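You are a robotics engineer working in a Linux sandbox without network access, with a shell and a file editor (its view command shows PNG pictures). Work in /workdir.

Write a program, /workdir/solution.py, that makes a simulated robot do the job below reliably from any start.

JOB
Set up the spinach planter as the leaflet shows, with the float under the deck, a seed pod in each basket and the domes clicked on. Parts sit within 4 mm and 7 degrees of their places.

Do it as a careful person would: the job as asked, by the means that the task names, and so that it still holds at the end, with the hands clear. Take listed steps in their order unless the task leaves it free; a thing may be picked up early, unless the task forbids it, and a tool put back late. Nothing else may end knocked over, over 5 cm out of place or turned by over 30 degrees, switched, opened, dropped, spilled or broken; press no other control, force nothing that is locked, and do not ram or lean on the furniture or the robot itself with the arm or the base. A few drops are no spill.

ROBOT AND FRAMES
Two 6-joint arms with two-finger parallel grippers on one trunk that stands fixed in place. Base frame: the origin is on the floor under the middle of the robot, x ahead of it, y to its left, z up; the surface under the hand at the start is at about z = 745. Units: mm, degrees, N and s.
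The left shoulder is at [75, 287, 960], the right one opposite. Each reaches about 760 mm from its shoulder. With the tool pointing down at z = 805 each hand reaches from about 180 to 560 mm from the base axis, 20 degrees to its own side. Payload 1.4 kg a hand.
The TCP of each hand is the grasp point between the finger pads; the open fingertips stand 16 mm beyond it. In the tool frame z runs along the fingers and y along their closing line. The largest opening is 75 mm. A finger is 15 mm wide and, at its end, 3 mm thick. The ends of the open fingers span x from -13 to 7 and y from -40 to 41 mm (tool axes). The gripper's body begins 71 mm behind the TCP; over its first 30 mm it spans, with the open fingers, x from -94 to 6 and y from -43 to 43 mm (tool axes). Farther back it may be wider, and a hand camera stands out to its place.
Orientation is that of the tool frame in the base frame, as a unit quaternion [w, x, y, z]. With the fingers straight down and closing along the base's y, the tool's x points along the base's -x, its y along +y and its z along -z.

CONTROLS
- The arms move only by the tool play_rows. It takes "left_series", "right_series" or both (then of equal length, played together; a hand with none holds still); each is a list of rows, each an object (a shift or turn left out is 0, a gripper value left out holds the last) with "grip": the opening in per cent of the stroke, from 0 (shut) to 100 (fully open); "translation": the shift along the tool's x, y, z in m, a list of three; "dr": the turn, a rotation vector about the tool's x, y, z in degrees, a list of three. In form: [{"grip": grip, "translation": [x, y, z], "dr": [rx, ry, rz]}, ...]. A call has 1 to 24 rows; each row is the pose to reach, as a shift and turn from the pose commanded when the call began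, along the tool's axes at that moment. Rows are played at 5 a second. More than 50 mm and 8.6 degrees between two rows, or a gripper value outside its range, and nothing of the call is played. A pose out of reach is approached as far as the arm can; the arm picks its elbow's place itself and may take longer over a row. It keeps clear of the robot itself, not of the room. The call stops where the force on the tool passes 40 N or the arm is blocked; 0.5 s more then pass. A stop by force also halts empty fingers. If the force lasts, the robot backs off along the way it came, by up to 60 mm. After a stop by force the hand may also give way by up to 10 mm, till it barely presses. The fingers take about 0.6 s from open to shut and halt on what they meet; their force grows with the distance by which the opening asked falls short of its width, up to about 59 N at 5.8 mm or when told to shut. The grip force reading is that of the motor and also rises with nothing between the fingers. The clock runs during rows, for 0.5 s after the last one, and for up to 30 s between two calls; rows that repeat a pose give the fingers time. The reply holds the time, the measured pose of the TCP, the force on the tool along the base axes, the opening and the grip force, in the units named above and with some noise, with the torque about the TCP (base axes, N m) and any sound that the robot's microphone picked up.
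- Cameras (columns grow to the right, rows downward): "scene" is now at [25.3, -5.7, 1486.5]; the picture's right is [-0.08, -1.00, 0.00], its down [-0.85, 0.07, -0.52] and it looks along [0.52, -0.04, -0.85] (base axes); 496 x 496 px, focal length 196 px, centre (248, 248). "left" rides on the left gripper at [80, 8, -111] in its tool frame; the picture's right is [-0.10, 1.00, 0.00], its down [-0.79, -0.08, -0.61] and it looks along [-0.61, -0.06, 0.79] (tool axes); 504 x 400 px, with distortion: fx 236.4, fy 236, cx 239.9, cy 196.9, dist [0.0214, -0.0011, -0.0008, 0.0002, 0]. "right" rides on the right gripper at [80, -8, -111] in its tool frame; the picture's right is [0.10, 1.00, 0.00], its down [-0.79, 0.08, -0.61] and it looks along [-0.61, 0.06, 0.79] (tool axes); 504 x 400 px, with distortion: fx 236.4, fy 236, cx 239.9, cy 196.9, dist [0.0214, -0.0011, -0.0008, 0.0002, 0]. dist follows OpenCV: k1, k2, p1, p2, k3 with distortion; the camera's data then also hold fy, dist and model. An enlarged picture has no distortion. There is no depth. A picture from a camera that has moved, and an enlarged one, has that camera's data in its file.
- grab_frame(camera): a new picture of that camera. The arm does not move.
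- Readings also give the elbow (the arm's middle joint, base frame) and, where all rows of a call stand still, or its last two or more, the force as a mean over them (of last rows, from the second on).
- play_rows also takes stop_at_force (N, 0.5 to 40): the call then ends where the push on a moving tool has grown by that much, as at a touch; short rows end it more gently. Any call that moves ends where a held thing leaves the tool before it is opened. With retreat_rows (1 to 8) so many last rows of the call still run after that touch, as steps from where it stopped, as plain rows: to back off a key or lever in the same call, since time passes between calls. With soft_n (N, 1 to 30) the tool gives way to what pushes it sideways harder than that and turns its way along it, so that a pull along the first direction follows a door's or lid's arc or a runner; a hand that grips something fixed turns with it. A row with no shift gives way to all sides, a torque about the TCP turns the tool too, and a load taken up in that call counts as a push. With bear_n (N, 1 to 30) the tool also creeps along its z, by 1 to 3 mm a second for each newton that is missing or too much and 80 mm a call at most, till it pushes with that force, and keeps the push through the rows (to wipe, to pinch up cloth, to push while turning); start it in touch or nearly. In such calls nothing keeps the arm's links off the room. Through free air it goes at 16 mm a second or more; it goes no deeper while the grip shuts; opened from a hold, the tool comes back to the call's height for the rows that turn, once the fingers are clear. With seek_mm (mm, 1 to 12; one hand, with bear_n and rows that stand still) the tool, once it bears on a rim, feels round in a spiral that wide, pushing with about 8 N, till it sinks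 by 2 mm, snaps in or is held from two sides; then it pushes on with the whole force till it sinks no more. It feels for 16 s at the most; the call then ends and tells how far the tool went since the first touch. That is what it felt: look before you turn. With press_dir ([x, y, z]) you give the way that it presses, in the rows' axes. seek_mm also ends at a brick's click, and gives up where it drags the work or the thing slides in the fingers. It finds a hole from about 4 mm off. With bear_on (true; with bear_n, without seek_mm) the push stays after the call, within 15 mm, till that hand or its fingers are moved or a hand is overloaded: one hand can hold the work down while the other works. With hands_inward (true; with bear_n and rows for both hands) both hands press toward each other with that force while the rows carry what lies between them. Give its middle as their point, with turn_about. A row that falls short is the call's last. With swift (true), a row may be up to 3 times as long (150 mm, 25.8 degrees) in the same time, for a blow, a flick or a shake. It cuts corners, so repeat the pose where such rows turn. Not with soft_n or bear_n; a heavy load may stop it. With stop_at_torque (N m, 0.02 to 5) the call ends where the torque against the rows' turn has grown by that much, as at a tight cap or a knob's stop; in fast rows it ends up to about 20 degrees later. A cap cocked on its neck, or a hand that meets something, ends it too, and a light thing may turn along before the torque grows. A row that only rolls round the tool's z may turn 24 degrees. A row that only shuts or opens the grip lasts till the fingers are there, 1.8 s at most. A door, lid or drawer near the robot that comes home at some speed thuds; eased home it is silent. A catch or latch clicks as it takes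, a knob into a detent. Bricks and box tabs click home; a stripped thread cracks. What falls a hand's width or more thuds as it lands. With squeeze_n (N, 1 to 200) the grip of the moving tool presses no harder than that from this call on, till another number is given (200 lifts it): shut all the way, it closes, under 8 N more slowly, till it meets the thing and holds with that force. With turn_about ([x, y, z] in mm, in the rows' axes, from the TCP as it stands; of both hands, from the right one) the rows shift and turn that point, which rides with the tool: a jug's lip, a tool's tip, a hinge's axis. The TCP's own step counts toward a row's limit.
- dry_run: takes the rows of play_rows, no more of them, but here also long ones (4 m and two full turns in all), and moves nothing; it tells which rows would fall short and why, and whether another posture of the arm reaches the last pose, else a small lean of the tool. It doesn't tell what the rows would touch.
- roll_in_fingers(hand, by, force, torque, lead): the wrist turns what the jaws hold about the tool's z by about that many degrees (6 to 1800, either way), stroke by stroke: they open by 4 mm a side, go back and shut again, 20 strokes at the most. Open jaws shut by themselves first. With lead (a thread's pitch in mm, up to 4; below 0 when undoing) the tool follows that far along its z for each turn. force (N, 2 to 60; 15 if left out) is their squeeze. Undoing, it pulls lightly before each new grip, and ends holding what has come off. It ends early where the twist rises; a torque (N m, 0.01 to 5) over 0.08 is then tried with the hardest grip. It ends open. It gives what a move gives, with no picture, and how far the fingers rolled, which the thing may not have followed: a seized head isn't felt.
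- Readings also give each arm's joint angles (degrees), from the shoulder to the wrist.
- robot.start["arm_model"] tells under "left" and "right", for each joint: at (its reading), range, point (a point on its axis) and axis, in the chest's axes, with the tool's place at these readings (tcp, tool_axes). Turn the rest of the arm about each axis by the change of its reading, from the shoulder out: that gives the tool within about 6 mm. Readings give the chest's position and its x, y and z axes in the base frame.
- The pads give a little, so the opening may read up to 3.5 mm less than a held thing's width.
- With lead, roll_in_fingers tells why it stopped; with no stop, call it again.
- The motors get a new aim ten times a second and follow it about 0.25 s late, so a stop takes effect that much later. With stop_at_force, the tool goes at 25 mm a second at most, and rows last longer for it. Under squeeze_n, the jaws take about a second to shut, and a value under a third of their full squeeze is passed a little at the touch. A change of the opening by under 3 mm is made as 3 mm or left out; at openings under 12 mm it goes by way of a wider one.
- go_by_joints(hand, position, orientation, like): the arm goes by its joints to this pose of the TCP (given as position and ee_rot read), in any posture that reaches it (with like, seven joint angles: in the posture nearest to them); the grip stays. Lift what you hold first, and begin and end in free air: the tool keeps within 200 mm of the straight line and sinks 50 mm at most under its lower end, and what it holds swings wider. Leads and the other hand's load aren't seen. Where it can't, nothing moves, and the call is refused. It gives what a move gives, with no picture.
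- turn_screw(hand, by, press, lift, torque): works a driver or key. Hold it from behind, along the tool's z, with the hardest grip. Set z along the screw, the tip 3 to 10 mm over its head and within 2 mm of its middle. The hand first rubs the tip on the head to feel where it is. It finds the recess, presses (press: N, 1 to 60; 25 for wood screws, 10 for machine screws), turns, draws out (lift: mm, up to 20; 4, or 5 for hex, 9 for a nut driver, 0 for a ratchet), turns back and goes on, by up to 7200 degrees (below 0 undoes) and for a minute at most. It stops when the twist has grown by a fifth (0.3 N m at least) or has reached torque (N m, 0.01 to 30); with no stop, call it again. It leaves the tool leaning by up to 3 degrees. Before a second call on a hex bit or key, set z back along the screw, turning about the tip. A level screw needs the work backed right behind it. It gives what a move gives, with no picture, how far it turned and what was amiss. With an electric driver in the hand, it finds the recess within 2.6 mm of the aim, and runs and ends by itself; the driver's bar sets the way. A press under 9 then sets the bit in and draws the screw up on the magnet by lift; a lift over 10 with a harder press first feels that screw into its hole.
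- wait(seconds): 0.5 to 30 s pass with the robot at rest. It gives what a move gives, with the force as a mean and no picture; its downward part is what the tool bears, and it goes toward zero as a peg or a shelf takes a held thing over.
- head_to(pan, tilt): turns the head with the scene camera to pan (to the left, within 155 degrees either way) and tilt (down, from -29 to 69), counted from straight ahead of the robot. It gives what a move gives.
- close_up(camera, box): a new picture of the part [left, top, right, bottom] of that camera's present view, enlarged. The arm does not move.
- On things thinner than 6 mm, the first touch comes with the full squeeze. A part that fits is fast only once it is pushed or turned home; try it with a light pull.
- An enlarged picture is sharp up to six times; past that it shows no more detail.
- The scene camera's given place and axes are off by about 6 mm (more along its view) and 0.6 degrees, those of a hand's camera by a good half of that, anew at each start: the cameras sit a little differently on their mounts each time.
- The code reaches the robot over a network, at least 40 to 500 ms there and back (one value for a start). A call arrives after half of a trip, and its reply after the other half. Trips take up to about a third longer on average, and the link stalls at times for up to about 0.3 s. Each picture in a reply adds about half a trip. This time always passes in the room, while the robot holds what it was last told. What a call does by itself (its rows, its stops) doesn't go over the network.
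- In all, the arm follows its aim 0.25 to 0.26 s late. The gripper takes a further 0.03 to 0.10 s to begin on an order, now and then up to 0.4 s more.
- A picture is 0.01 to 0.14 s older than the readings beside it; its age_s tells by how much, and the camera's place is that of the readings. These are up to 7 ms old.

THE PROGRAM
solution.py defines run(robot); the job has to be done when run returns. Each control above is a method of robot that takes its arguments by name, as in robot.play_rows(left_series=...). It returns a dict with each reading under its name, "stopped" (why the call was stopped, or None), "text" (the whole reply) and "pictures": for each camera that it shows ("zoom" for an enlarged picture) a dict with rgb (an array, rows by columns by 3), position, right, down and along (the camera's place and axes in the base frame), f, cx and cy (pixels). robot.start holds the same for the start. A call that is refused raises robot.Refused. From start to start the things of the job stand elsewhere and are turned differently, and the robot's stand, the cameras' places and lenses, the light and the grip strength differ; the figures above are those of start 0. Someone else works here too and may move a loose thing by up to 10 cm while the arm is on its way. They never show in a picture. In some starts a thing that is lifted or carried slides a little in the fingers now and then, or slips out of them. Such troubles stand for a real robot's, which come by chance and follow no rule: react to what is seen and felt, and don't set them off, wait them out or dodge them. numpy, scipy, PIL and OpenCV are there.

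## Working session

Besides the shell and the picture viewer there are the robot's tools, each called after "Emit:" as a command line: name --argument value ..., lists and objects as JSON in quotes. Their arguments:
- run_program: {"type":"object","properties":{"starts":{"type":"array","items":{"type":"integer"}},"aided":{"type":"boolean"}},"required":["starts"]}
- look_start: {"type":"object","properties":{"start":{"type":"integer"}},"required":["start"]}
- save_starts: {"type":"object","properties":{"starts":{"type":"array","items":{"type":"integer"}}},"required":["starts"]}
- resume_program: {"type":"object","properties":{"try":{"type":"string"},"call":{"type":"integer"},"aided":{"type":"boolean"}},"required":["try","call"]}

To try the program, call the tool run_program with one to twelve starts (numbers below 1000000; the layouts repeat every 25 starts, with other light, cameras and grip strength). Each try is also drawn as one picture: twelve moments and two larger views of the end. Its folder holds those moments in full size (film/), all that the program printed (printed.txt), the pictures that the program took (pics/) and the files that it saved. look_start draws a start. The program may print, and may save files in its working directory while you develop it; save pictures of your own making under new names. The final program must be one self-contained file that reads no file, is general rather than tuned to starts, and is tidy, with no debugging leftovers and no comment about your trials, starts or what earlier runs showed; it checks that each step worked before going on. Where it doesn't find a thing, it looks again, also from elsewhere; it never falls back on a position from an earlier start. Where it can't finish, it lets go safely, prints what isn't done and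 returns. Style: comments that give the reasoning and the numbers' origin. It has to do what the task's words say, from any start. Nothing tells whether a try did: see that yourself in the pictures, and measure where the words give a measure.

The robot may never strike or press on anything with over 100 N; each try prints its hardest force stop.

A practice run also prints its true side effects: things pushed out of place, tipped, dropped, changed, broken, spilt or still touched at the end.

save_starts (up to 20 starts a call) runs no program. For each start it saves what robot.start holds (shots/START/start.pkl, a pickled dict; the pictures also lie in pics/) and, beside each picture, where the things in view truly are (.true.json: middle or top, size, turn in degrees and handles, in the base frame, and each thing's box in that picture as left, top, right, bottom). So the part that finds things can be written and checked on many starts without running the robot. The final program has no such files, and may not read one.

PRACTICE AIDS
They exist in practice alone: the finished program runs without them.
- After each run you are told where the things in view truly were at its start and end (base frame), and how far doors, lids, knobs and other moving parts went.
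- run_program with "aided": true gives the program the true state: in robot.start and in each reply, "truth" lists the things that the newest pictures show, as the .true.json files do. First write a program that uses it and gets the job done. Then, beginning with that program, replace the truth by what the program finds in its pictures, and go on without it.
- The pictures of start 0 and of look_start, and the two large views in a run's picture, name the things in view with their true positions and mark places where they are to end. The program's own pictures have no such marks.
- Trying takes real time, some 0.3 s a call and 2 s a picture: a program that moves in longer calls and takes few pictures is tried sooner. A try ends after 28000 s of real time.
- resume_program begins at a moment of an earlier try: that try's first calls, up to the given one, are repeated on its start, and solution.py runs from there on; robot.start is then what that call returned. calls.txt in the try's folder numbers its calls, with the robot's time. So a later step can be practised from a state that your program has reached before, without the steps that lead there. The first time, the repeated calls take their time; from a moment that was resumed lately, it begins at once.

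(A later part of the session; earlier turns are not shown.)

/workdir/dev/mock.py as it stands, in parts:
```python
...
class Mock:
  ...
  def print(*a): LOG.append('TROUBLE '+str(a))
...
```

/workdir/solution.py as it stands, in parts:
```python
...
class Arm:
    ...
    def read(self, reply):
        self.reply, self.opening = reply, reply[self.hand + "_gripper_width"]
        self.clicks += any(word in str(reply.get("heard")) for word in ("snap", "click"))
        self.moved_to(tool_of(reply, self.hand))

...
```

```bash
cd /workdir && n=$(grep -n "^class Job" solution.py | cut -d: -f1); echo $n; sed -n "$((n-30)),$((n+330))p" solution.py | head -c 29900
```

```text
1885
        return all(gap_at(path[i]) >= min(need[i], margin) for i in order)

    def near(q):
        return np.clip(q + RANDOM.normal((0, -10, 5, 0, 0, 0), (10, 12, 15, 20, 20, 20)), low + 5, high - 5)

    start, (low, high) = arm.angles, arm.limits
    ends = gap_at(start), gap_at(goal)
    # Where an end is in a tight spot, the freest postures near it are tried as well.
    firsts, lasts = (raised(q) + sorted((near(q) for _ in range(40 * (free < 5))), key=gap_at)[-4:]
                     for q, free in zip((start, goal), ends))
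    ways = [[start, a, b, goal] for a in firsts for b in lasts]
    ways += [[start, a, near((a + b) / 2), b, goal] for _, a, b, _ in RANDOM.choice(ways, 150)]
    lengths = [abs(np.diff(way, axis=0)).sum(0) @ vec(3, 3, 2, 1, 1, 0.3) + 100 * len(way)
               + (arm.held and 1.5 * max(forward(arm.hand, q)[2, 3] for q in way[1:-1]) or 0) for way in ways]
    choices = [(length + extra, share, way) for length, way in zip(lengths, ways)
               for share, extra in ((1, 0), (0.6, 150), (0.25, 2000))]
    for _, share, way in sorted(choices, key=lambda choice: choice[0]):
        if clear(way, share * margin):
            return way
    raise Trouble(f"no clear route for the {arm.hand} arm")


# ---------------------------------------------------------------------------
# The job
# ---------------------------------------------------------------------------
ATTEMPTS = 24
# After a part has caught on a rim it is aimed anew, then off to each side in turn, in shares of its play.
DITHER = np.array([(0, 0, 0), (0, 0, 0), (1, 0, 0), (-1, 0, 0), (0, 1, 0), (0, -1, 0)])


class Job:
    def __init__(self, robot):
        self.arms = {hand: Arm(robot, hand) for hand in HANDS}
        self.robot, self.scene = robot, None
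        self.origin = None  # the pose from which the last part was taken
        self.letdowns = []  # the spots at which picking or setting down has failed
        self.tried = []     # the grasps that were used for the present seat

    # -- getting about ------------------------------------------------------
    def travel(self, arm, goal, opening=None, margin=22, park_other=True):
        """Take an arm to these joint angles by a clear route, the other arm out of the way."""
        other = self.arms[OTHER[arm.hand]]
        if park_other:
            self.park(other)
        if not arm.aim_known:
            arm.take_aim()
        way = route(arm, goal, max(opening or 0, arm.opening), self.scene.room(more=other.solids() + other.burden()), margin)
        arm.follow(arm.paced(way, 30 if arm.held else 40), opening)

    def park(self, arm):
        arm.local = np.eye(4)
        if not arm.parked:
            self.travel(arm, arm.berth, margin=35, park_other=False)

    def check(self, seat=None):
        for arm in self.arms.values():
            self.park(arm)
        return self.scene.check(seat)

    # -- getting to know the scene and the arms -----------------------------
    def prepare(self):
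        for arm in self.arms.values():
            arm.follow(arm.paced([arm.q, arm.berth], 40))
        self.scene = Scene(self.robot)
        for arm in self.arms.values():
            for _ in range(3):
                if self.calibrate(arm):
                    break
            else:
                raise Trouble(f"the {arm.hand} hand's camera does not show the tank")

    def calibrate(self, arm):
        """Look at the tank from the postures that tell most about the arm's errors, and fit those."""
        scene, tank = self.scene, self.scene.tank
        decks = [thing for thing in scene.loose if thing.shape is DECK]
        target = Group([(TANK, np.eye(4))] + [(DECK, inv(tank) @ deck.pose) for deck in decks])
        middle, room, postures = apply(tank, (40, 0, 50)), scene.room(), []
        arm.forget()
        for roll, side, lean, distance in product((-100, -50, 0, 50, 100), (-30, 0, 30), (-40, -20, 0, 20), (260, 340)):
            R = turn(Z * heading(middle - BASE[arm.hand])) @ turn(vec(side, lean, 0)) @ tool_axes(roll)
            q = inverse(arm.hand, pose(middle - R @ (arm.mount[:3, 3] + distance * unit(vec(-0.25, 0, 1))), R))
            if arm.slack(q) > 8 and room.gaps(arm.balls(q, 75)).min() > 45:
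                postures.append((q, arm.sensitivity(q, arm.camera(q), tank)[0] / vec(0.6, 0.6, 0.6, 0.15, 0.15, 0.15)[:, None]))
        for _ in range(min(11, len(postures))):
            gains = [np.linalg.slogdet(np.eye(6) + J @ arm.covariance @ J.T)[1] - 0.004 * abs(q - arm.q).max() for q, J in postures]
            self.travel(arm, postures.pop(int(np.argmax(gains)))[0], 75, margin=45)
            view, starts = arm.look(), [tank]
            if len(arm.sightings) < 3:
                rolled = [pose(view.eye, turn(view.pose[:3, 2] * roll)) @ shifted(tank, -view.eye) for roll in range(-8, 9, 2)]
                starts = [T for T, _ in sorted((slide(view, target, T, 40, 2) for T in rolled), key=lambda s: -s[1])[:3]]
            prior = np.linalg.inv(4 * arm.doubt(view.angles, tank))
            fit = max((Fit(view, target, tank, prior, T, (8, 6, 4, 2.5, 2, 2)) for T in starts), key=lambda f: f.count)
            if fit.support > 0.7:
                arm.learn(view, fit, tank)
            if len(arm.sightings) == 7:
                break
        # All this is void if someone has moved the tank or the deck meanwhile.
        self.check()
        scene.survey()
        moves = [gap(tank, scene.tank)] + [gap(deck.pose, scene.last_seen[DECK]) for deck in decks]
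        return len(arm.sightings) >= 5 and all(norm(move[:3]) < 1.5 for move in moves)

    # -- looking ------------------------------------------------------------
    def find_again(self, arm, thing):
        """The part as the hand camera shows it now; its neighbours are listed anew as well."""
        scene, shape, found = self.scene, thing.shape, []
        long = shape in (DECK, BAR, POST)
        view = arm.look(None if long else thing.middle + corners((-60, -60, 0), (60, 60, 1)), 0)
        if not long or shape is POST and thing.pose[2, 2] < 0.5:
            found = scene.search(view, thing)
        same = [t for t, quality in found if t.shape is shape and quality > 0.55 + norm(t.middle - thing.middle) / 400]
        same.sort(key=lambda t: norm(t.middle - thing.middle))
        if not same:  # what is long, or has no wood behind it, is found by its edges alone
            view.blockers = scene.before(thing)
            prior = spread((1.5, 1.5, 1), (0.6, 0.6, 1)) if scene.in_holder(thing) else spread((8, 8, 1.5), (0.5, 1, 2) if long else 2)
            start = thing.pose if long else slide(view, shape, thing.pose, 12 * view.scale(thing.middle))[0]
            fit = Fit(view, shape, thing.pose, prior, start, (8, 6, 4, 2.5, 2))
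            same = by_its_cap(view, thing) or [Thing(shape, fit.pose)] * (fit.weakest > 0.35 if long else fit.support > 0.7)
        if same and shape is DOME:
            same[0] = Thing(DOME, by_its_rim(view, same[0].pose))
        if not same:
            raise Trouble(f"the {shape.name} is not where it was seen")
        scene.loose.remove(thing)
        for neighbour in [t for t, quality in found if quality > 0.8] + same[:1]:
            scene.merge(neighbour)
        return same[0]

    def still_there(self, arm, thing):
        """A last look from close by, as someone may have moved the part."""
        view = arm.look(thing.points if thing.shape not in (DECK, BAR, POST) else None)
        view.blockers = self.scene.before(thing)
        fit = Fit(view, thing.shape, thing.pose, spread(1.5, 1.5 if thing.shape is not POST else 0.5), reaches=(8, 5, 3, 2))
        if fit.support < 0.45 and not by_its_cap(view, thing):
            raise Trouble(f"the {thing.shape.name} is no longer under the hand")

    def see_held(self, arm, view, close):
        """Refit the held part's pose in the fingers, from `close` by or from the head.

        Mostly the part is where it was gripped, and the picture adds little. It is taken to have
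        slid or swung between the pads only if its edges fit clearly better so.
        """
        shape, tool, error = arm.held.shape, arm.tool, 0.3 if close else 0.7  # mm to which the view knows the tool
        model = Rim(arm.held.pose[1, :2]) if shape is DOME else shape
        expected, axes, pad = tool @ arm.held.pose, np.kron(np.eye(2), tool[:3, :3]), tool @ pose(PAD)
        still = axes @ arm.held_doubt @ axes.T + np.linalg.inv(spread(error, error / 5))
        depth = depth_doubt(view, expected[:3, 3])
        if shape is DOME:  # its pinched rim is neither quite round nor flat, and its smooth wall creeps on the pads
            depth = depth + np.linalg.inv(spread(0.8, 1.3))
            still = still + axes @ np.diag(vec(2.5, 0, 2.5, 0, 0, 0) ** 2) @ axes.T
        fit = best = Fit(view, model, expected, np.linalg.inv(still + depth), reaches=(5, 3, 2, 2))
        if fit.samples < (12 if shape is POST else 20):
            return
        starts, reach = [(expected, (14, 10, 6, 4, 2.5, 2))], 1
        if fit.weakest < 0.5:
            coarse, reach = view.coarse(pad[:3, 3], 1.0), 2
            swung = [pad @ pose(R=turn(Y * degrees)) @ inv(pad) @ expected for degrees in range(-40, 41, 4)]
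            tried = sorted((slide(coarse, shape, T, 14 * coarse.scale(pad[:3, 3])) for T in swung), key=lambda s: -s[1])
            starts += [(T, (6, 4, 2.5, 2)) for T, _ in tried[:3]] + [(T, starts[0][1]) for T in swung[::2] if shape is DOME]
        slid = still + reach ** 2 * np.linalg.inv(spread_about(pad, expected, (5, 1, 5), (3, 8, 3)))
        other = max((Fit(view, model, expected, np.linalg.inv(slid + depth), *start) for start in starts),
                    key=lambda f: (f.support + f.weakest) * min(f.samples / fit.samples + 0.3, 1) - f.surprise / 100)
        better = other.support + other.weakest > fit.support + fit.weakest + 0.3 or fit.surprise > other.surprise + 12
        # A post mirrors the wood, so that even its true pose fits only fairly.
        doubtful = fit.support < 0.4 if shape is POST else close or fit.support < 0.6 or fit.weakest < 0.25
        if better and doubtful and other.support > 0.75 and other.count > fit.samples / 2:
            best = other
        if best.support > 0.5:
            T, doubt = best.with_doubt(still if best is fit else slid, UNMODELLED + depth)
            arm.held, arm.held_doubt = Thing(shape, inv(tool) @ T), axes.T @ doubt @ axes
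        elif shape not in (DECK, BAR, POST) and fit.samples >= 30 and (shape is DOME or max(fit.support, other.support) < 0.35):
            raise BadGrip(f"the {shape.name} is not seen where the fingers should have it")
        if shape is DOME and angle(arm.held.pose[:3, 2], tool[:3, :3].T @ expected[:3, 2]) > 6:
            raise BadGrip("the dome has tipped in the fingers")

    def backdrop(self, shape):
        """The solids against which a held part's edges are not trusted."""
        return [] if shape in (DECK, BAR, DOME) else self.scene.solids()

    def glance_at_held(self, arm):
        """By the hand's own camera, which cannot make out what is right before it, as a post's top is."""
        points = arm.held.points
        view = arm.look(apply(arm.tool, np.vstack([points[points[:, 2] > -60], PAD])))
        view.fingers += self.backdrop(arm.held.shape)
        self.see_held(arm, view, True)

    def take_bearings(self, arm):
        """The calibration leaves up to 3 mm. The hand camera's sight of the planter removes that, for this posture."""
        tank = self.scene.tank
        if arm.camera(arm.angles)[2, 3] < tank[2, 3] + TANK_HEIGHT + 30:  # from so low the rim does not show
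            return
        view = arm.look()
        view.blockers, doubt = arm.burden(), 4 * arm.doubt(view.angles, tank)
        fit = Fit(view, self.scene.planter(), tank, np.linalg.inv(doubt), reaches=(8, 6, 4, 2.5, 2))
        if fit.support > 0.65 and fit.count > 40:
            arm.local = tank @ inv(fit.with_doubt(doubt, depth_doubt(view, apply(arm.tool, PAD), 0.004))[0]) @ arm.local
        if fit.support < 0.3 and fit.samples > 60:
            raise Trouble("the tank is not under the hand")

    def oversee(self, arm):
        """By the scene camera: how far the tank has been moved, and where a long part is beside it."""
        scene = self.scene
        view = scene.tank_view(np.vstack([solid.points for solid in arm.burden()] + [arm.tool[:3, 3]]))
        view.blockers = arm.solids() + arm.burden()
        moved = scene.find_tank(view) if len(Trace(view, scene.planter(), scene.tank).points) > 50 else 0.0
        if arm.held and arm.held.shape in (DECK, BAR):
            view.blockers, view.fingers = scene.assembly(TANK.walls), arm.solids()
            self.see_held(arm, view, False)
        return moved

    # -- picking ------------------------------------------------------------
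    def plan(self, seat, things, gently=True):
        """The best (arm, thing, grasp, stance) for bringing one of these things to a seat.

        If there is none, the fingers may push the small parts beside it out of their way, and come
        20 mm into the upright wall that stands for the leaflet, which truly leans back.
        """
        scene, best, limit = self.scene, None, np.inf
        grasps = [g._replace(cost=g.cost + 2 * sum(alike(g.pose, T) for T in self.tried)) for g in grasps_of(seat.shape)]
        small = [] if gently else [thing for thing in scene.loose if thing.shape in (BASKET, POD, DOME)]
        places = {hand: placing(arm, seat, scene.tank, grasps, scene.room()) for hand, arm in self.arms.items()}
        picks = [(arm, thing, picking(arm, thing, grasps, scene.room(small + [thing], clutter_back=0 if gently else 20)))
                 for arm in self.arms.values() for thing in things]
        for arm, thing, pick in picks:
            limit, i = best_grasp(pick, places[arm.hand], limit)
            if i is not None:
                best = arm, thing, grasps[i], pick.best(i)
        # A part that lies the wrong way up for both hands is passed from one to the other. Which height
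        # the first hand takes decides whether the second has room, so each height is tried.
        own, heights = np.array([g.cost for g in grasps]) / 2 + 8, np.round([apply(g.pose, PAD)[2] / 8 for g in grasps])
        for arm, thing, pick in picks if isinstance(seat.shape, Lathe) and limit > 14 else ():
            for height in np.unique(heights):
                order = [i for i in np.argsort(own + pick.bounds.min(1)) if heights[i] == height][:20]
                for i in sorted(order, key=lambda i: own[i] + pick.best(i).cost)[:2 if best else 12]:
                    first = own[i] + pick.best(i).cost
                    for cost, _ in second_grasps(grasps[i], places[OTHER[arm.hand]])[:1] if first < limit else ():
                        if first + cost < limit:
                            limit, best = first + cost, (arm, thing, grasps[i], pick.best(i))
        if best is None and gently:
            return self.plan(seat, things, False)
        # Failing that, any grasp will do: the part is then set down where it is easier to take.
        for arm, thing, pick in picks if isinstance(seat.shape, Lathe) and best is None else ():
            for i in np.argsort(own + pick.bounds.min(1))[:60]:
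                if own[i] + pick.best(i).cost < limit:
                    limit, best = own[i] + pick.best(i).cost, (arm, thing, grasps[i], pick.best(i))
        if best is None:
            raise Trouble(f"no way to bring a {seat.shape.name} to its place")
        return best

    def letdowns_at(self, point):
        return sum(norm(spot - point) < 15 for spot in self.letdowns)

    def candidates(self, shape):
        """The parts of one kind that have let the hand down least often."""
        if all(self.letdowns_at(thing.middle) >= 3 for thing in self.scene.loose if thing.shape is shape):
            self.sweep(shape)
        counts = {thing: self.letdowns_at(thing.middle) for thing in self.scene.loose if thing.shape is shape}
        if not counts:
            raise Trouble(f"no {shape.name} is in sight")
        return [thing for thing, count in counts.items() if count == min(counts.values())]

    def sweep(self, shape):
        """Look for a part with the hand cameras, from all over the bench and within what was taken for clutter too."""
        scene, known = self.scene, [thing.middle for thing in self.scene.loose]
        for arm in self.arms.values() if isinstance(shape, Lathe) else ():
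            for x, y in ((280, 470), (430, 470), (430, 250), (280, 250), (280, 30), (430, 30)):
                at = vec(x, y * SIDE[arm.hand], 950)
                q = arm.roughly(pose(at, tool_axes(heading(at - BASE[arm.hand]), 5)))
                if arm.slack(q) > 2 and scene.room().gaps(arm.balls(q, 75)).min() > 20:
                    self.travel(arm, q, 75)
                    new = [thing for thing, quality in scene.search(arm.look(), everywhere=True)
                           if quality > 0.6 and all(norm(thing.middle - middle) > 22 for middle in known)]
                    for thing in new:
                        scene.merge(thing)
                    if any(thing.shape is shape for thing in new):
                        return

    def pick(self, seat):
        shape = seat.shape
        arm, thing, grasp, stance = self.plan(seat, self.candidates(shape))
        self.letdowns.append(thing.middle)
        try:
            # The hand camera is best at placing the part from close to the posture in which it is taken.
            for _ in range(3):
                self.travel(arm, arm.solve(backed(stance.tool, STANDOFF)), stance.opening)
                arm, thing, grasp, stance = self.plan(seat, [self.find_again(arm, thing)])
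                step = gap(arm.tool, backed(stance.tool, STANDOFF))
                if norm(step[:3]) < 20 and norm(step[3:]) < 18:
                    break
            else:
                self.travel(arm, arm.solve(backed(stance.tool, STANDOFF)), stance.opening)
            arm.glide(backed(stance.tool, STANDOFF - 10), backed(stance.tool, 32), grip=stance.opening)
            self.still_there(arm, thing)
        finally:  # should another attempt be needed, it comes from another side
            self.tried.append(grasp.pose)
        # Gripped rightly, a round part reads 0.5 to 3 mm less than its width; more means that it is askew.
        self.take(arm, shape, grasp, stance.tool, len(self.tried) / 2 - 0.2 if isinstance(shape, Lathe) else 4)
        self.origin = thing.pose
        self.scene.loose.remove(thing)
        arm.glide(shifted(stance.tool, rise_of(thing, self.scene.room()) * Z), speed=8)
        self.letdowns.pop()
        return arm

    def take(self, arm, shape, grasp, tool, excess=4):
        """Go in and shut the fingers on a part for which `tool` is the right pose."""
        arm.glide(tool, speed=8)
        if norm(apply(arm.tool, PAD) - apply(tool, PAD)) > 8:
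            raise Trouble(f"the fingers met something on their way to the {shape.name}")
        arm.settle(tool, PAD, vec(2.5, 2.5, 2, 3, 3, 1.5 if shape in (DECK, BAR) else 3), 3)
        arm.grip(0, squeeze_n=shape.squeeze)
        if not -6 < arm.opening - grasp.width < excess:
            raise Trouble(f"the fingers closed to {arm.opening:.0f} mm on the {shape.name}")
        # The pads centre the part between them and square it; along their faces it stays as it stood.
        off = gap(pose(PAD), inv(arm.tool) @ tool @ pose(PAD)) * (1, 0, 1, 0, 1, 0)
        arm.held, arm.held_width = Thing(shape, nudged(pose(PAD), off) @ pose(-PAD) @ inv(grasp.pose)), arm.opening
        arm.held_doubt = np.linalg.inv(spread_about(pose(PAD), arm.held.pose, (1, 0.5, 1), (1, 1.5, 1)))

    def hand_over(self, giver, seat):
        """Pass the held part to the other hand, over the board behind the tank."""
        scene, taker, shape = self.scene, self.arms[OTHER[giver.hand]], seat.shape
        place = placing(taker, seat, scene.tank, grasps_of(shape), scene.room())
        first = Grasp(inv(giver.held.pose), giver.opening, 0)
        tool, grasp = meeting(giver, taker, second_grasps(first, place), scene.room(), apply(scene.tank, (110, 0, 180)))
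        self.travel(giver, giver.solve(tool))
        self.glance_at_held(giver)
        tool = giver.tool @ giver.held.pose @ grasp.pose
        self.travel(taker, taker.solve(backed(tool, STANDOFF)), grasp.width + 18, park_other=False)
        # So far from where they were calibrated, the arms disagree by some millimetres: the taker looks itself.
        T = giver.tool @ giver.held.pose
        view = taker.look(apply(T, shape.skin), 35)
        view.blockers = giver.solids()
        fit = Fit(view, shape, T, spread(3, 2), reaches=(8, 6, 4, 2.5, 2))
        if fit.support > 0.5 and fit.count > 20:
            tool = fit.with_doubt(np.linalg.inv(fit.prior), depth_doubt(view, T[:3, 3], 0.03))[0] @ grasp.pose
        taker.glide(backed(tool, 30))
        self.take(taker, shape, grasp, tool)
        taker.held_doubt = 4 * taker.held_doubt
        giver.held = None
        giver.grip(first.width + 14)
        giver.back_off(50)
        self.park(giver)
        return taker

    # -- placing ------------------------------------------------------------
    def orient(self, arm, seat):
        """Choose which way the held part is to face in its seat, as round ones may face any way.

        Returns the height and the opening at which to let go, or None if the hand cannot get there.
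        """
        scene, held = self.scene, arm.held
        # Less reach is asked for than in planning, as the part never sits in the fingers quite as planned.
        stance = placing(arm, seat, scene.tank, [Grasp(inv(held.pose), arm.opening + 1, 0)], scene.room(), 30).best(0)
        if stance.tool is None:
            return None
        T = inv(scene.tank @ seat.pose) @ stance.tool @ held.pose
        arm.held = Thing(held.shape, held.pose @ pose(R=T[:3, :3].T))
        return T[2, 3], stance.opening

    def tool_for(self, arm, T):
        """The tool's pose that puts the held part at T in the tank's frame."""
        return self.scene.tank @ T @ inv(arm.held.pose)
```

```bash
cd /workdir && sed -n "2215,2501p" solution.py
```

```text
    def lookout(self, arm, seat):
        """A posture beside the seat at which the held part shows against wood; rather behind the tank,
        where a part that slips out stays on the bench."""
        view, room, solids, options = copy(arm.whole), self.scene.room(), self.scene.solids(), []
        view.pose, view.fingers = arm.mount, hand_solids(arm.opening)
        points = apply(arm.held.pose, Trace(view, arm.held.shape, arm.held.pose).points)
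        for aside, along, up in product((0, 60, 80, 105, 130, -60, -80), (0, -50, 50), (HOVER, HOVER + 20)):
            tool = self.tool_for(arm, shifted(seat.gates[0], (aside, along, up)))
            q = arm.roughly(tool)
            if len(points) and arm.slack(q) > 2 and room.gaps(arm.balls(q, arm.opening)).min() > 10:
                eye = apply(tool, view.eye)
                lost = np.any([solid.hides(eye, 3 * apply(tool, points) - 2 * eye) for solid in solids], 0).mean()
                options.append((5 * lost + (abs(aside) + abs(along)) / 100 + (aside < 0) + up / 50 + arm.strain(q) / 2, tool))
        return arm.solve(min(options, key=lambda o: o[0])[1] if options else self.tool_for(arm, shifted(seat.gates[0], HOVER * Z)))

    def miss(self, arm, T):
        """By how much the ends of the held part lie beside and above where pose T has them."""
        ends = arm.held.shape.ends
        off = apply(inv(self.scene.tank) @ arm.tool @ arm.held.pose, ends) - apply(T, ends)
        return np.hypot(off[:, 0], off[:, 1]).max(), off[:, 2].max()

    def catches(self, arm, T, allowed):
        """Lower the part to T; the soft arm stops short where it catches."""
        arm.glide(self.tool_for(arm, T), speed=6)
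        if arm.held.shape in (DECK, BAR):  # a long part swings in the fingers instead
            self.oversee(arm)
        return self.miss(arm, T)[1] > allowed

    def lower(self, arm, seat, T):
        # A dome that stops on its basket's rim, 7 mm short, slips on once it is let go or pressed.
        # So does a post that binds 30 mm or more deep in its socket; pulling it out would drag the tank.
        allowed = max(4.5 + 6.5 * (seat.shape is DOME or seat.play > 5), (seat.rim or 0) - 30 - (T - seat.pose)[2, 3])
        if self.catches(arm, T, allowed) or self.miss(arm, T)[0] > seat.play + 4:
            aside, short = self.miss(arm, T)
            raise Caught(f"the {seat.shape.name} ended {short:.0f} mm above and {aside:.0f} mm beside its place")

    def wiggle(self, arm, tool):
        """Two small circles, bearing on a rim with 2 or 3 N: a part drops in from 3 mm off."""
        steps = np.arange(19)
        radii = 4 * np.minimum(1, np.minimum(steps + 1, steps[::-1]) / 3)
        arm.follow([arm.solve(shifted(tool, turn(Z * 40 * k) @ X * r)) for k, r in zip(steps, radii)])

    def line_up(self, arm, seat, gate):
        long = seat.shape in (DECK, BAR)
        tolerance = vec(seat.play / 2, seat.play / 2, 2, 0.6 if long else 1, 1, 0.3 if long else 5)
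        for _ in range(3):
            arm.settle(self.tool_for(arm, gate), arm.held.pose[:3, 3], tolerance)
            moved = self.oversee(arm)
            if moved > 8:
                raise Trouble("the tank has been moved")
            if not 0.7 * seat.play < self.miss(arm, gate)[0] < 8:
                break
        if self.miss(arm, gate)[0] > seat.play + 2 or self.miss(arm, gate)[1] > 5:
            raise Trouble(f"the {seat.shape.name} does not come into line")

    def place(self, arm, seat, aside):
        if not self.orient(arm, seat) and isinstance(seat.shape, Lathe):
            arm = self.hand_over(arm, seat)
        if self.orient(arm, seat):
            self.travel(arm, self.lookout(arm, seat))
            self.glance_at_held(arm)
            self.oversee(arm)
        way = self.orient(arm, seat)
        if not way:
            raise BadGrip(f"the {seat.shape.name} sits askew in the fingers")
        self.insert(arm, seat._replace(pose=shifted(seat.pose, aside), gates=[shifted(T, aside) for T in seat.gates]), *way)

    def insert(self, arm, seat, drop, opening):
        """Bring the held part down through its gates, and let go `drop` mm above its seat."""
        gates = seat.gates
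        self.travel(arm, arm.solve(self.tool_for(arm, shifted(gates[0], HOVER * Z))), margin=8)
        arm.glide(self.tool_for(arm, gates[0]), speed=8)
        if seat.play < 5:
            if seat.shape not in (DECK, BAR) and abs(seat.pose[0, 3]) < 50:  # these hide the tank from the hand camera
                self.take_bearings(arm)
            self.line_up(arm, seat, gates[0])
        for above, gate in zip(gates, gates[1:]):
            self.lower(arm, seat, shifted(above, (gate - above)[2, 3] * Z))
            self.line_up(arm, seat, gate)
        if seat.rim:
            past = shifted(seat.pose, max(seat.rim - 6, drop) * Z)
            if self.catches(arm, past, 3):
                self.wiggle(arm, self.tool_for(arm, past))
            if seat.rim - 14 > drop:  # a post that gets so deep is in its socket, and the hand follows where that leads
                self.lower(arm, seat._replace(play=6), shifted(seat.pose, (seat.rim - 14) * Z))
                aside = (inv(self.scene.tank) @ arm.tool @ arm.held.pose - seat.pose)[:3, 3] * (1, 1, 0)
                seat = seat._replace(pose=shifted(seat.pose, aside * (norm(aside) > 3)))
        self.lower(arm, seat, shifted(seat.pose, drop * Z))
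        self.let_go(arm, opening)

    def let_go(self, arm, opening):
        """The fingers first open just a little, so that a part that was under strain stays between them."""
        self.scene.last_seen[arm.held.shape], self.scene.left, arm.held = arm.tool @ arm.held.pose, arm.burden(), None
        arm.grip(min(arm.opening + 5, opening), opening)
        arm.back_off(STANDOFF)

    def click_home(self, seat, allowed):
        """Press a dome down with shut fingertips till it clicks, which takes about 15 N.

        Returns False, without pressing, if its top stands more than `allowed` mm high: it is askew then.
        """
        def askew():
            arm.glide(shifted(tool, -4 * Z), speed=5)
            return (apply(arm.tool, TIP) - apply(tool, TIP))[2] > allowed

        scene, top = self.scene, seat.shape.height * Z
        # At a lean of 10 degrees the push runs through the wrist's axis. The lower corner of the tips touches.
        tips = [grasp_at(top, tool_axes(0, lean), 0, abs(lean - 10) / 15, TIP) for lean in range(5, 41, 5)]
        room = scene.room()
        choices = [(tip.cost + stances.best(i).cost, arm, stances.best(i).tool) for arm in self.arms.values()
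                   for stances in [Stances(arm, DOME, scene.tank @ seat.pose, tips, room, 20, [(3, 0, 0)])] for i, tip in enumerate(tips)]
        _, arm, tool = min(choices, key=lambda choice: choice[0])
        if tool is None:
            raise Trouble("no way to press the dome")
        tool = inv(scene.tank) @ shifted(tool, -3 * Z)
        self.travel(arm, arm.solve(scene.tank @ shifted(tool, 25 * Z)), 0)
        if self.oversee(arm) > 8:
            raise Trouble("the tank has been moved")
        self.take_bearings(arm)
        tool, clicks = scene.tank @ tool, arm.clicks
        arm.glide(shifted(tool, 6 * Z), speed=8)
        arm.settle(shifted(tool, 6 * Z), TIP, vec(1.5, 1.5, 2, 3, 3, 5))
        if askew():
            self.wiggle(arm, shifted(tool, -2 * Z))
            if askew():
                arm.glide(shifted(tool, 25 * Z))
                return False
        q = arm.solve(shifted(tool, -2 * Z))
        for forces in ((4, 8, 12, 15), (18,), (21,), (24,), (27,)):
            arm.follow([q] * len(forces), push=forces)
            if arm.clicks > clicks:
                break
        arm.follow([q] * 3, push=np.array([2, 1, 0]) * forces[-1] / 3, rest=0)
        arm.glide(shifted(tool, 25 * Z))
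        return True

    def lift_off(self, seat):
        """Take a dome that sits askew off its basket and set it down. The pod keeps it near its seat."""
        scene = self.scene
        arm, _, grasp, stance = self.plan(seat, [Thing(DOME, scene.tank @ shifted(seat.pose, 3 * Z))])
        self.travel(arm, arm.solve(backed(stance.tool, STANDOFF)), stance.opening)
        if self.oversee(arm) > 3:
            raise Trouble("the tank has been moved")
        self.take(arm, DOME, grasp, stance.tool, 8)
        arm.glide(shifted(stance.tool, 35 * Z), speed=6)
        self.put_down(arm)

    # -- when things go wrong -----------------------------------------------
    def draw_back(self):
        """Free the hands: empty ones back along the fingers, one that holds a part upwards."""
        for arm in sorted(self.arms.values(), key=lambda arm: bool(arm.held)):
            arm.aim_known = False  # a stop of one arm may reset the other's commanded pose too
            if not arm.parked:
                if not arm.held and arm.opening > 3 and arm.reply[arm.hand + "_gripper_force"] > 4:
                    arm.grip(arm.opening + 14)
                up = rise_of(Thing(arm.held.shape, arm.tool @ arm.held.pose), self.scene.room()) if arm.held else 0
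                if up and arm.slack(arm.roughly(shifted(arm.tool, up * Z))) > 1:
                    arm.glide(shifted(arm.tool, up * Z), speed=8)
                else:
                    arm.back_off(50)

    def put_down(self, arm):
        """Set the held part down: a long one back where it came from if that is free, others
        on a free spot of the board that is well within reach, upright if they can be."""
        scene, shape = self.scene, arm.held.shape
        arm.local, home = np.eye(4), [self.origin] * (shape in (DECK, BAR, POST))
        axes = [self.origin[:3, :3]] if shape in (DECK, BAR) else [
            turn(Z * yaw) @ turn(Y * tilt) for tilt in POSTURES[shape][::-1 if shape is POST else 1]
            for yaw in range(0, 360, 45 if tilt % 180 else 360)]
        near = self.origin[:3, 3] if home else BASE[arm.hand] + 330 * X
        spots = sorted(apply(scene.board.pose, [(x, y, 0) for x in range(-120, 131, 50) for y in range(-330, 331, 55)]),
                       key=lambda spot: norm(spot - near))
        poses = [pose(spot - R @ shape.middle * (1, 1, 0) - (shape.balls[:, :3] @ R[2] - shape.balls[:, 3]).min() * Z, R)
                 for R in axes for spot in spots]
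        room = scene.room()
        for T in home + poses:
            in_holder = T is self.origin and scene.in_holder(Thing(shape, T))
            free = in_holder or room.gaps(balls_at(T, shape.balls))[2:].min() > (2 if T is self.origin else 25)
            if free and self.letdowns_at(T[:3, 3]) < 2:
                at = inv(scene.tank) @ T
                spot = Seat(shape, at, [shifted(at, 45 * Z)], 1.7, (2, 5), 40) if in_holder else Seat(shape, at, [shifted(at, 15 * Z)], 8, (2, 5, 8))
                way = self.orient(arm, spot)
                if way:
                    self.letdowns.append(T[:3, 3])
                    self.insert(arm, spot, *way)
                    return self.letdowns.pop()
        raise Trouble(f"no free spot for the {shape.name}")

    # -- the leaflet's steps ------------------------------------------------
    def seats(self):
        """The seats in the leaflet's order. Each is worked out from how the parts before it have come to sit."""
        def seat(shape, T, heights, play, drops, rim=None):
            return Seat(shape, T, [shifted(T, height * Z) for height in heights], play, drops, rim)

        def fitted(shape):
            return [thing.pose for thing in self.scene.fitted if thing.shape is shape]

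        yield seat(FLOAT, pose((0, FLOAT_Y, FLOOR_Z)), (70, 16), 2.5, (2, 4, 7), 13)
        # The deck goes over the float's rod first, wherever that stands, and then into the tank's rim.
        rod = apply(fitted(FLOAT)[0], FLOAT.height * Z) - FLOAT_Y * Y
        yield Seat(DECK, pose(LEDGE_Z * Z), [pose(rod + 4 * Z), pose((0, 0, TANK_HEIGHT + 4))], 1.4, (0, 3), 8)
        # Each arm fills the row from its far end, so that it need not reach over what is there.
        holes = [level(fitted(DECK)[0] @ pose(y * Y), 0) for y in HOLES_Y]
        for T in holes[::-1]:
            yield seat(BASKET, shifted(T, BASKET_Z * Z), (44,), 4, (3, 5, 7, 9))
        for T in holes[::-1]:
            yield seat(POD, shifted(T, POD_Z * Z), (55,), 4, (4, 7, 10, 13, 17, 22))
        for T in holes:
            yield seat(DOME, shifted(T, DOME_Z * Z), (22, 10), 2.2, (-2,))
        for y in (SOCKET_Y, -SOCKET_Y):
            yield seat(POST, pose((0, y, POST_Z)), (55,), 1.7, (2, 5), 50)
        left, right = (apply(T, POST.height * Z) for T in fitted(POST))
        yield seat(BAR, pose((left + right) / 2 * (1, 1, 0) + BAR_Z * Z, turn(Z * (heading(left - right) - 90))), (29,), 1.5, (2, 5))

    def carrier(self):
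        return next((arm for arm in self.arms.values() if arm.held), None)

    def clicks(self):
        return sum(arm.clicks for arm in self.arms.values())

    def aim(self, seat, caught):
        """How far beside its seat a part is aimed: a dome at its basket, and any part by turns."""
        under = [thing.pose - seat.pose for thing in self.scene.fitted if thing.shape is BASKET and seat.shape is DOME]
        rounds, step = divmod(caught, len(DITHER))
        return seat.play * DITHER[step] * (1, 2.5)[rounds % 2] + min([D[:3, 3] * (1, 1, 0) for D in under], key=norm, default=0)

    def fill(self, seat):
        """Bring a part into its seat and see that it is there, taking what happens as it comes."""
        caught, failures, presses, lifts, clicks, upset, self.tried = 0, 0, 0, 0, self.clicks(), None, []
        for _ in range(ATTEMPTS):
            try:
                if upset:
                    self.draw_back()
                    if self.carrier() and not isinstance(upset, Caught):
                        self.check()
                upset = None
                if not self.carrier():
                    thing, failures = self.check(seat), 0
                    if thing and (seat.shape is not DOME or self.clicks() > clicks):
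                        return self.scene.accept(thing)
                    if thing and presses < 2 and self.click_home(seat, 3.2 + 0.6 * lifts):
                        presses += 1
                    elif thing:
                        lifts, presses = lifts + 1, 0
                        self.lift_off(seat)
                    if thing:
                        continue
                    self.scene.survey()
                    self.pick(seat)
                    clicks, presses = self.clicks(), 0
                if failures < (6 if seat.shape is POST else 4):
                    self.place(self.carrier(), seat, self.aim(seat, caught))
                else:  # a new grip may go better
                    self.put_down(self.carrier())
            except (Trouble, ValueError) as trouble:
                print(f"{trouble}; trying again")
                caught, upset = caught + isinstance(trouble, Caught), trouble
                failures += 6 if isinstance(trouble, BadGrip) else 1
        raise Trouble(f"a {seat.shape.name} is still not in its place")

    def give_up(self):
        """Leave nothing in the fingers and the hands clear, as far as that can be done."""
        for _ in range(8):
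            try:
                self.draw_back()
                while self.carrier():
                    self.put_down(self.carrier())
                for arm in self.arms.values():
                    self.park(arm)
                return
            except (Trouble, ValueError) as trouble:
                print(trouble)


def run(robot):
    job = Job(robot)
    try:
        job.prepare()
        for seat in job.seats():
            job.fill(seat)
        print("The planter is set up.")
    except Trouble as trouble:
        print(f"Giving up: {trouble}.")
        print("Not done:", ", ".join(shape.name for shape in job.scene.wanted) if job.scene else "everything")
        if job.scene:
            job.give_up()
```

```bash
cd /workdir && grep -nE "note\(|keep\(|dev_|truth|print\(|open\(|import |run [0-9]|start [0-9]|earlier|trial" solution.py; python3 -m pyflakes solution.py 2>&1 | head; awk 'length>130' solution.py | wc -l; awk '{ if (length>m) m=length } END {print m}' solution.py
```

```text
1:from collections import namedtuple
2:from copy import copy
3:from functools import lru_cache
4:from itertools import combinations, product
6:import cv2
7:import numpy as np
8:from scipy.linalg import eigh
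9:from scipy.spatial import ConvexHull
10:from scipy.spatial.distance import cdist
11:from scipy.spatial.transform import Rotation
961:    def learn(self, view, fit, truth):
962:        """Refit the arm's errors, given that a thing that stands at `truth` appeared at fit.pose."""
964:        self.sightings.append((view.angles, view.pose, fit.pose, truth, weight))
1444:    def anchor(self, seen, truth):
1445:        self.correction = truth @ inv(seen) @ self.correction
2471:                print(f"{trouble}; trying again")
2487:                print(trouble)
2496:        print("The planter is set up.")
2498:        print(f"Giving up: {trouble}.")
2499:        print("Not done:", ", ".join(shape.name for shape in job.scene.wanted) if job.scene else "everything")
python3.13: No module named pyflakes
11
149
```

```bash
cd /workdir && cat dev/edit.py && grep -n "truth" src/*.py && head -5 src/10_geometry.py && tail -20 src/70_job.py && cat > /tmp/unused.py <<'E'
import ast,collections,sys
src=open('/workdir/solution.py').read()
t=ast.parse(src)
loads=collections.Counter(); attrs=collections.Counter()
for n in ast.walk(t):
    if isinstance(n,ast.Name) and isinstance(n.ctx,ast.Load): loads[n.id]+=1
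    if isinstance(n,ast.Attribute) and isinstance(n.ctx,ast.Load): attrs[n.attr]+=1
for n in ast.walk(t):
    if isinstance(n,(ast.FunctionDef,ast.ClassDef)) and not n.name.startswith('__') and not loads[n.name] and not attrs[n.name]: print('unused def',n.name,n.lineno)
    if isinstance(n,ast.Attribute) and isinstance(n.ctx,ast.Store) and not attrs[n.attr]: print('unused attr',n.attr,n.lineno)
    if isinstance(n,(ast.Import,ast.ImportFrom)):
        for a in n.names:
            if not loads[a.asname or a.name]: print('unused import',a.name)
for n in t.body:
    if isinstance(n,ast.Assign):
        for x in ast.walk(n):
            if isinstance(x,ast.Name) and isinstance(x.ctx,ast.Store) and not loads[x.id]: print('unused global',x.id)
for f in ast.walk(t):
    if isinstance(f,ast.FunctionDef):
        l={x.id for x in ast.walk(f) if isinstance(x,ast.Name) and isinstance(x.ctx,ast.Load)}
        s={x.id for x in ast.walk(f) if isinstance(x,ast.Name) and isinstance(x.ctx,ast.Store)}|{a.arg for a in f.args.args}
        for v in s-l-{'_','self'}: print('unused local',f.name,v,f.lineno)
    if isinstance(f,ast.ClassDef):
        for n in f.body:
            if isinstance(n,ast.Assign):
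                for x in ast.walk(n):
                    if isinstance(x,ast.Name) and isinstance(x.ctx,ast.Store) and not attrs[x.id] and not loads[x.id]: print('unused class attr',f.name,x.id)
E
python3 /tmp/unused.py; awk 'length>130 {print NR": "length}' solution.py
```

```text
def sub(f,a,b,n=1):
    f='/workdir/src/'+{'1':'10_geometry','2':'20_vision','3':'30_shapes','4':'40_arm','5':'50_scene','s':'55_stock','6':'60_plan','7':'70_job'}.get(f,f)+'.py'
    s=open(f).read(); assert s.count(a)>=1,(f,a); assert n==0 or s.count(a)==n,(f,a,s.count(a)); open(f,'w').write(s.replace(a,b))
def between(f,a,b,new):
    """replace from the start of a up to (not including) b"""
    g='/workdir/src/'+{'1':'10_geometry','2':'20_vision','3':'30_shapes','4':'40_arm','5':'50_scene','s':'55_stock','6':'60_plan','7':'70_job'}.get(f,f)+'.py'
    s=open(g).read(); assert s.count(a)==1,(a,s.count(a)); i=s.index(a); j=s.index(b,i) if b else len(s); open(g,'w').write(s[:i]+new+s[j:])
src/40_arm.py:185:    def learn(self, view, fit, truth):
src/40_arm.py:186:        """Refit the arm's errors, given that a thing that stands at `truth` appeared at fit.pose."""
src/40_arm.py:188:        self.sightings.append((view.angles, view.pose, fit.pose, truth, weight))
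src/50_scene.py:156:    note("rim", round(fit.support, 2), fit.count, round(fit.surprise, 1), round(merit(fit) / max(fit.samples, 1), 2), gap(T, fit.pose), off_truth(DOME, fit.pose))  # dev
src/50_scene.py:170:    note("cap", round(fit.support, 2), fit.count, gap(thing.pose, fit.pose), off_truth(POST, fit.pose))  # dev
src/50_scene.py:341:    def anchor(self, seen, truth):
src/50_scene.py:342:        self.correction = truth @ inv(seen) @ self.correction
src/55_stock.py:104:        note("MOVED", height, [round(f.weakest, 2) for f in fits + [free]], round(fit.support, 2), fit.pose[:3, 3], rotvec(fit.pose), shape is BAR and off_truth(BAR, fit.pose))  # dev
src/55_stock.py:180:                note("survey", round(quality, 2), off_truth(thing.shape, thing.pose))  # dev
src/70_job.py:101:            note("edges", shape.name, round(fit.support, 2), round(fit.weakest, 2), fit.count, gap(thing.pose, fit.pose), off_truth(shape, fit.pose))  # dev
src/70_job.py:106:        note("again", [(round(q, 2), off_truth(t.shape, t.pose)) for t, q in found])  # dev
src/70_job.py:120:        note("close", round(fit.support, 2), round(fit.weakest, 2), fit.count, round(fit.surprise, 1), gap(thing.pose, fit.pose), off_truth(thing.shape, fit.pose))  # dev
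src/70_job.py:141:            note("held unseen", fit.samples, off_truth(shape, expected))  # dev
src/70_job.py:152:        note("held", round(fit.support, 2), round(fit.weakest, 2), fit.count, round(fit.surprise, 1), gap(expected, fit.pose), "slid", round(other.support, 2), round(other.weakest, 2), gap(expected, other.pose), off_truth(shape, fit.pose))  # dev
src/70_job.py:158:            note("TAKEN as slid", off_truth(shape, best.pose))  # dev
src/70_job.py:191:        note("bearings", round(fit.support, 2), round(fit.weakest, 2), fit.count, gap(before, arm.tool @ pose(PAD)), arm.held and off_truth(arm.held.shape, arm.tool @ arm.held.pose))  # dev
src/70_job.py:336:        note("passed", round(fit.support, 2), round(fit.weakest, 2), fit.count, gap(T, fit.pose), off_truth(shape, fit.pose))  # dev
src/70_job.py:393:        note("lower", np.round(self.miss(arm, T), 1), arm.reply[arm.hand + "_force"], off_truth(arm.held.shape, arm.tool @ arm.held.pose))  # dev
src/70_job.py:409:        note("wiggled", gap(tool, arm.tool), arm.held and off_truth(arm.held.shape, arm.tool @ arm.held.pose))  # dev
src/70_job.py:502:            note("push", forces[-1], gap(tool @ pose(TIP), arm.tool @ pose(TIP)), arm.reply[arm.hand + "_force"], off_truth(seat.shape, scene.tank @ seat.pose))  # dev
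from collections import namedtuple
from copy import copy
from functools import lru_cache
from itertools import combinations, product

                return
            except (Trouble, ValueError) as trouble:
                print(trouble)


def run(robot):
    job = Job(robot)
    try:
        dev_start(job) or job.prepare()  # dev
        job.prepare()  # final
        for seat in job.seats():
            if dev_skip(job, seat):  # dev
                continue  # dev
            job.fill(seat)
        print("The planter is set up.")
    except Trouble as trouble:
        print(f"Giving up: {trouble}.")
        print("Not done:", ", ".join(shape.name for shape in job.scene.wanted) if job.scene else "everything")
        if job.scene:
            job.give_up()
unused def run 2490
unused attr radius 633
735: 140
1396: 135
1463: 136
1613: 131
1815: 132
1939: 132
1969: 135
2229: 131
2326: 138
2396: 149
2428: 133
```

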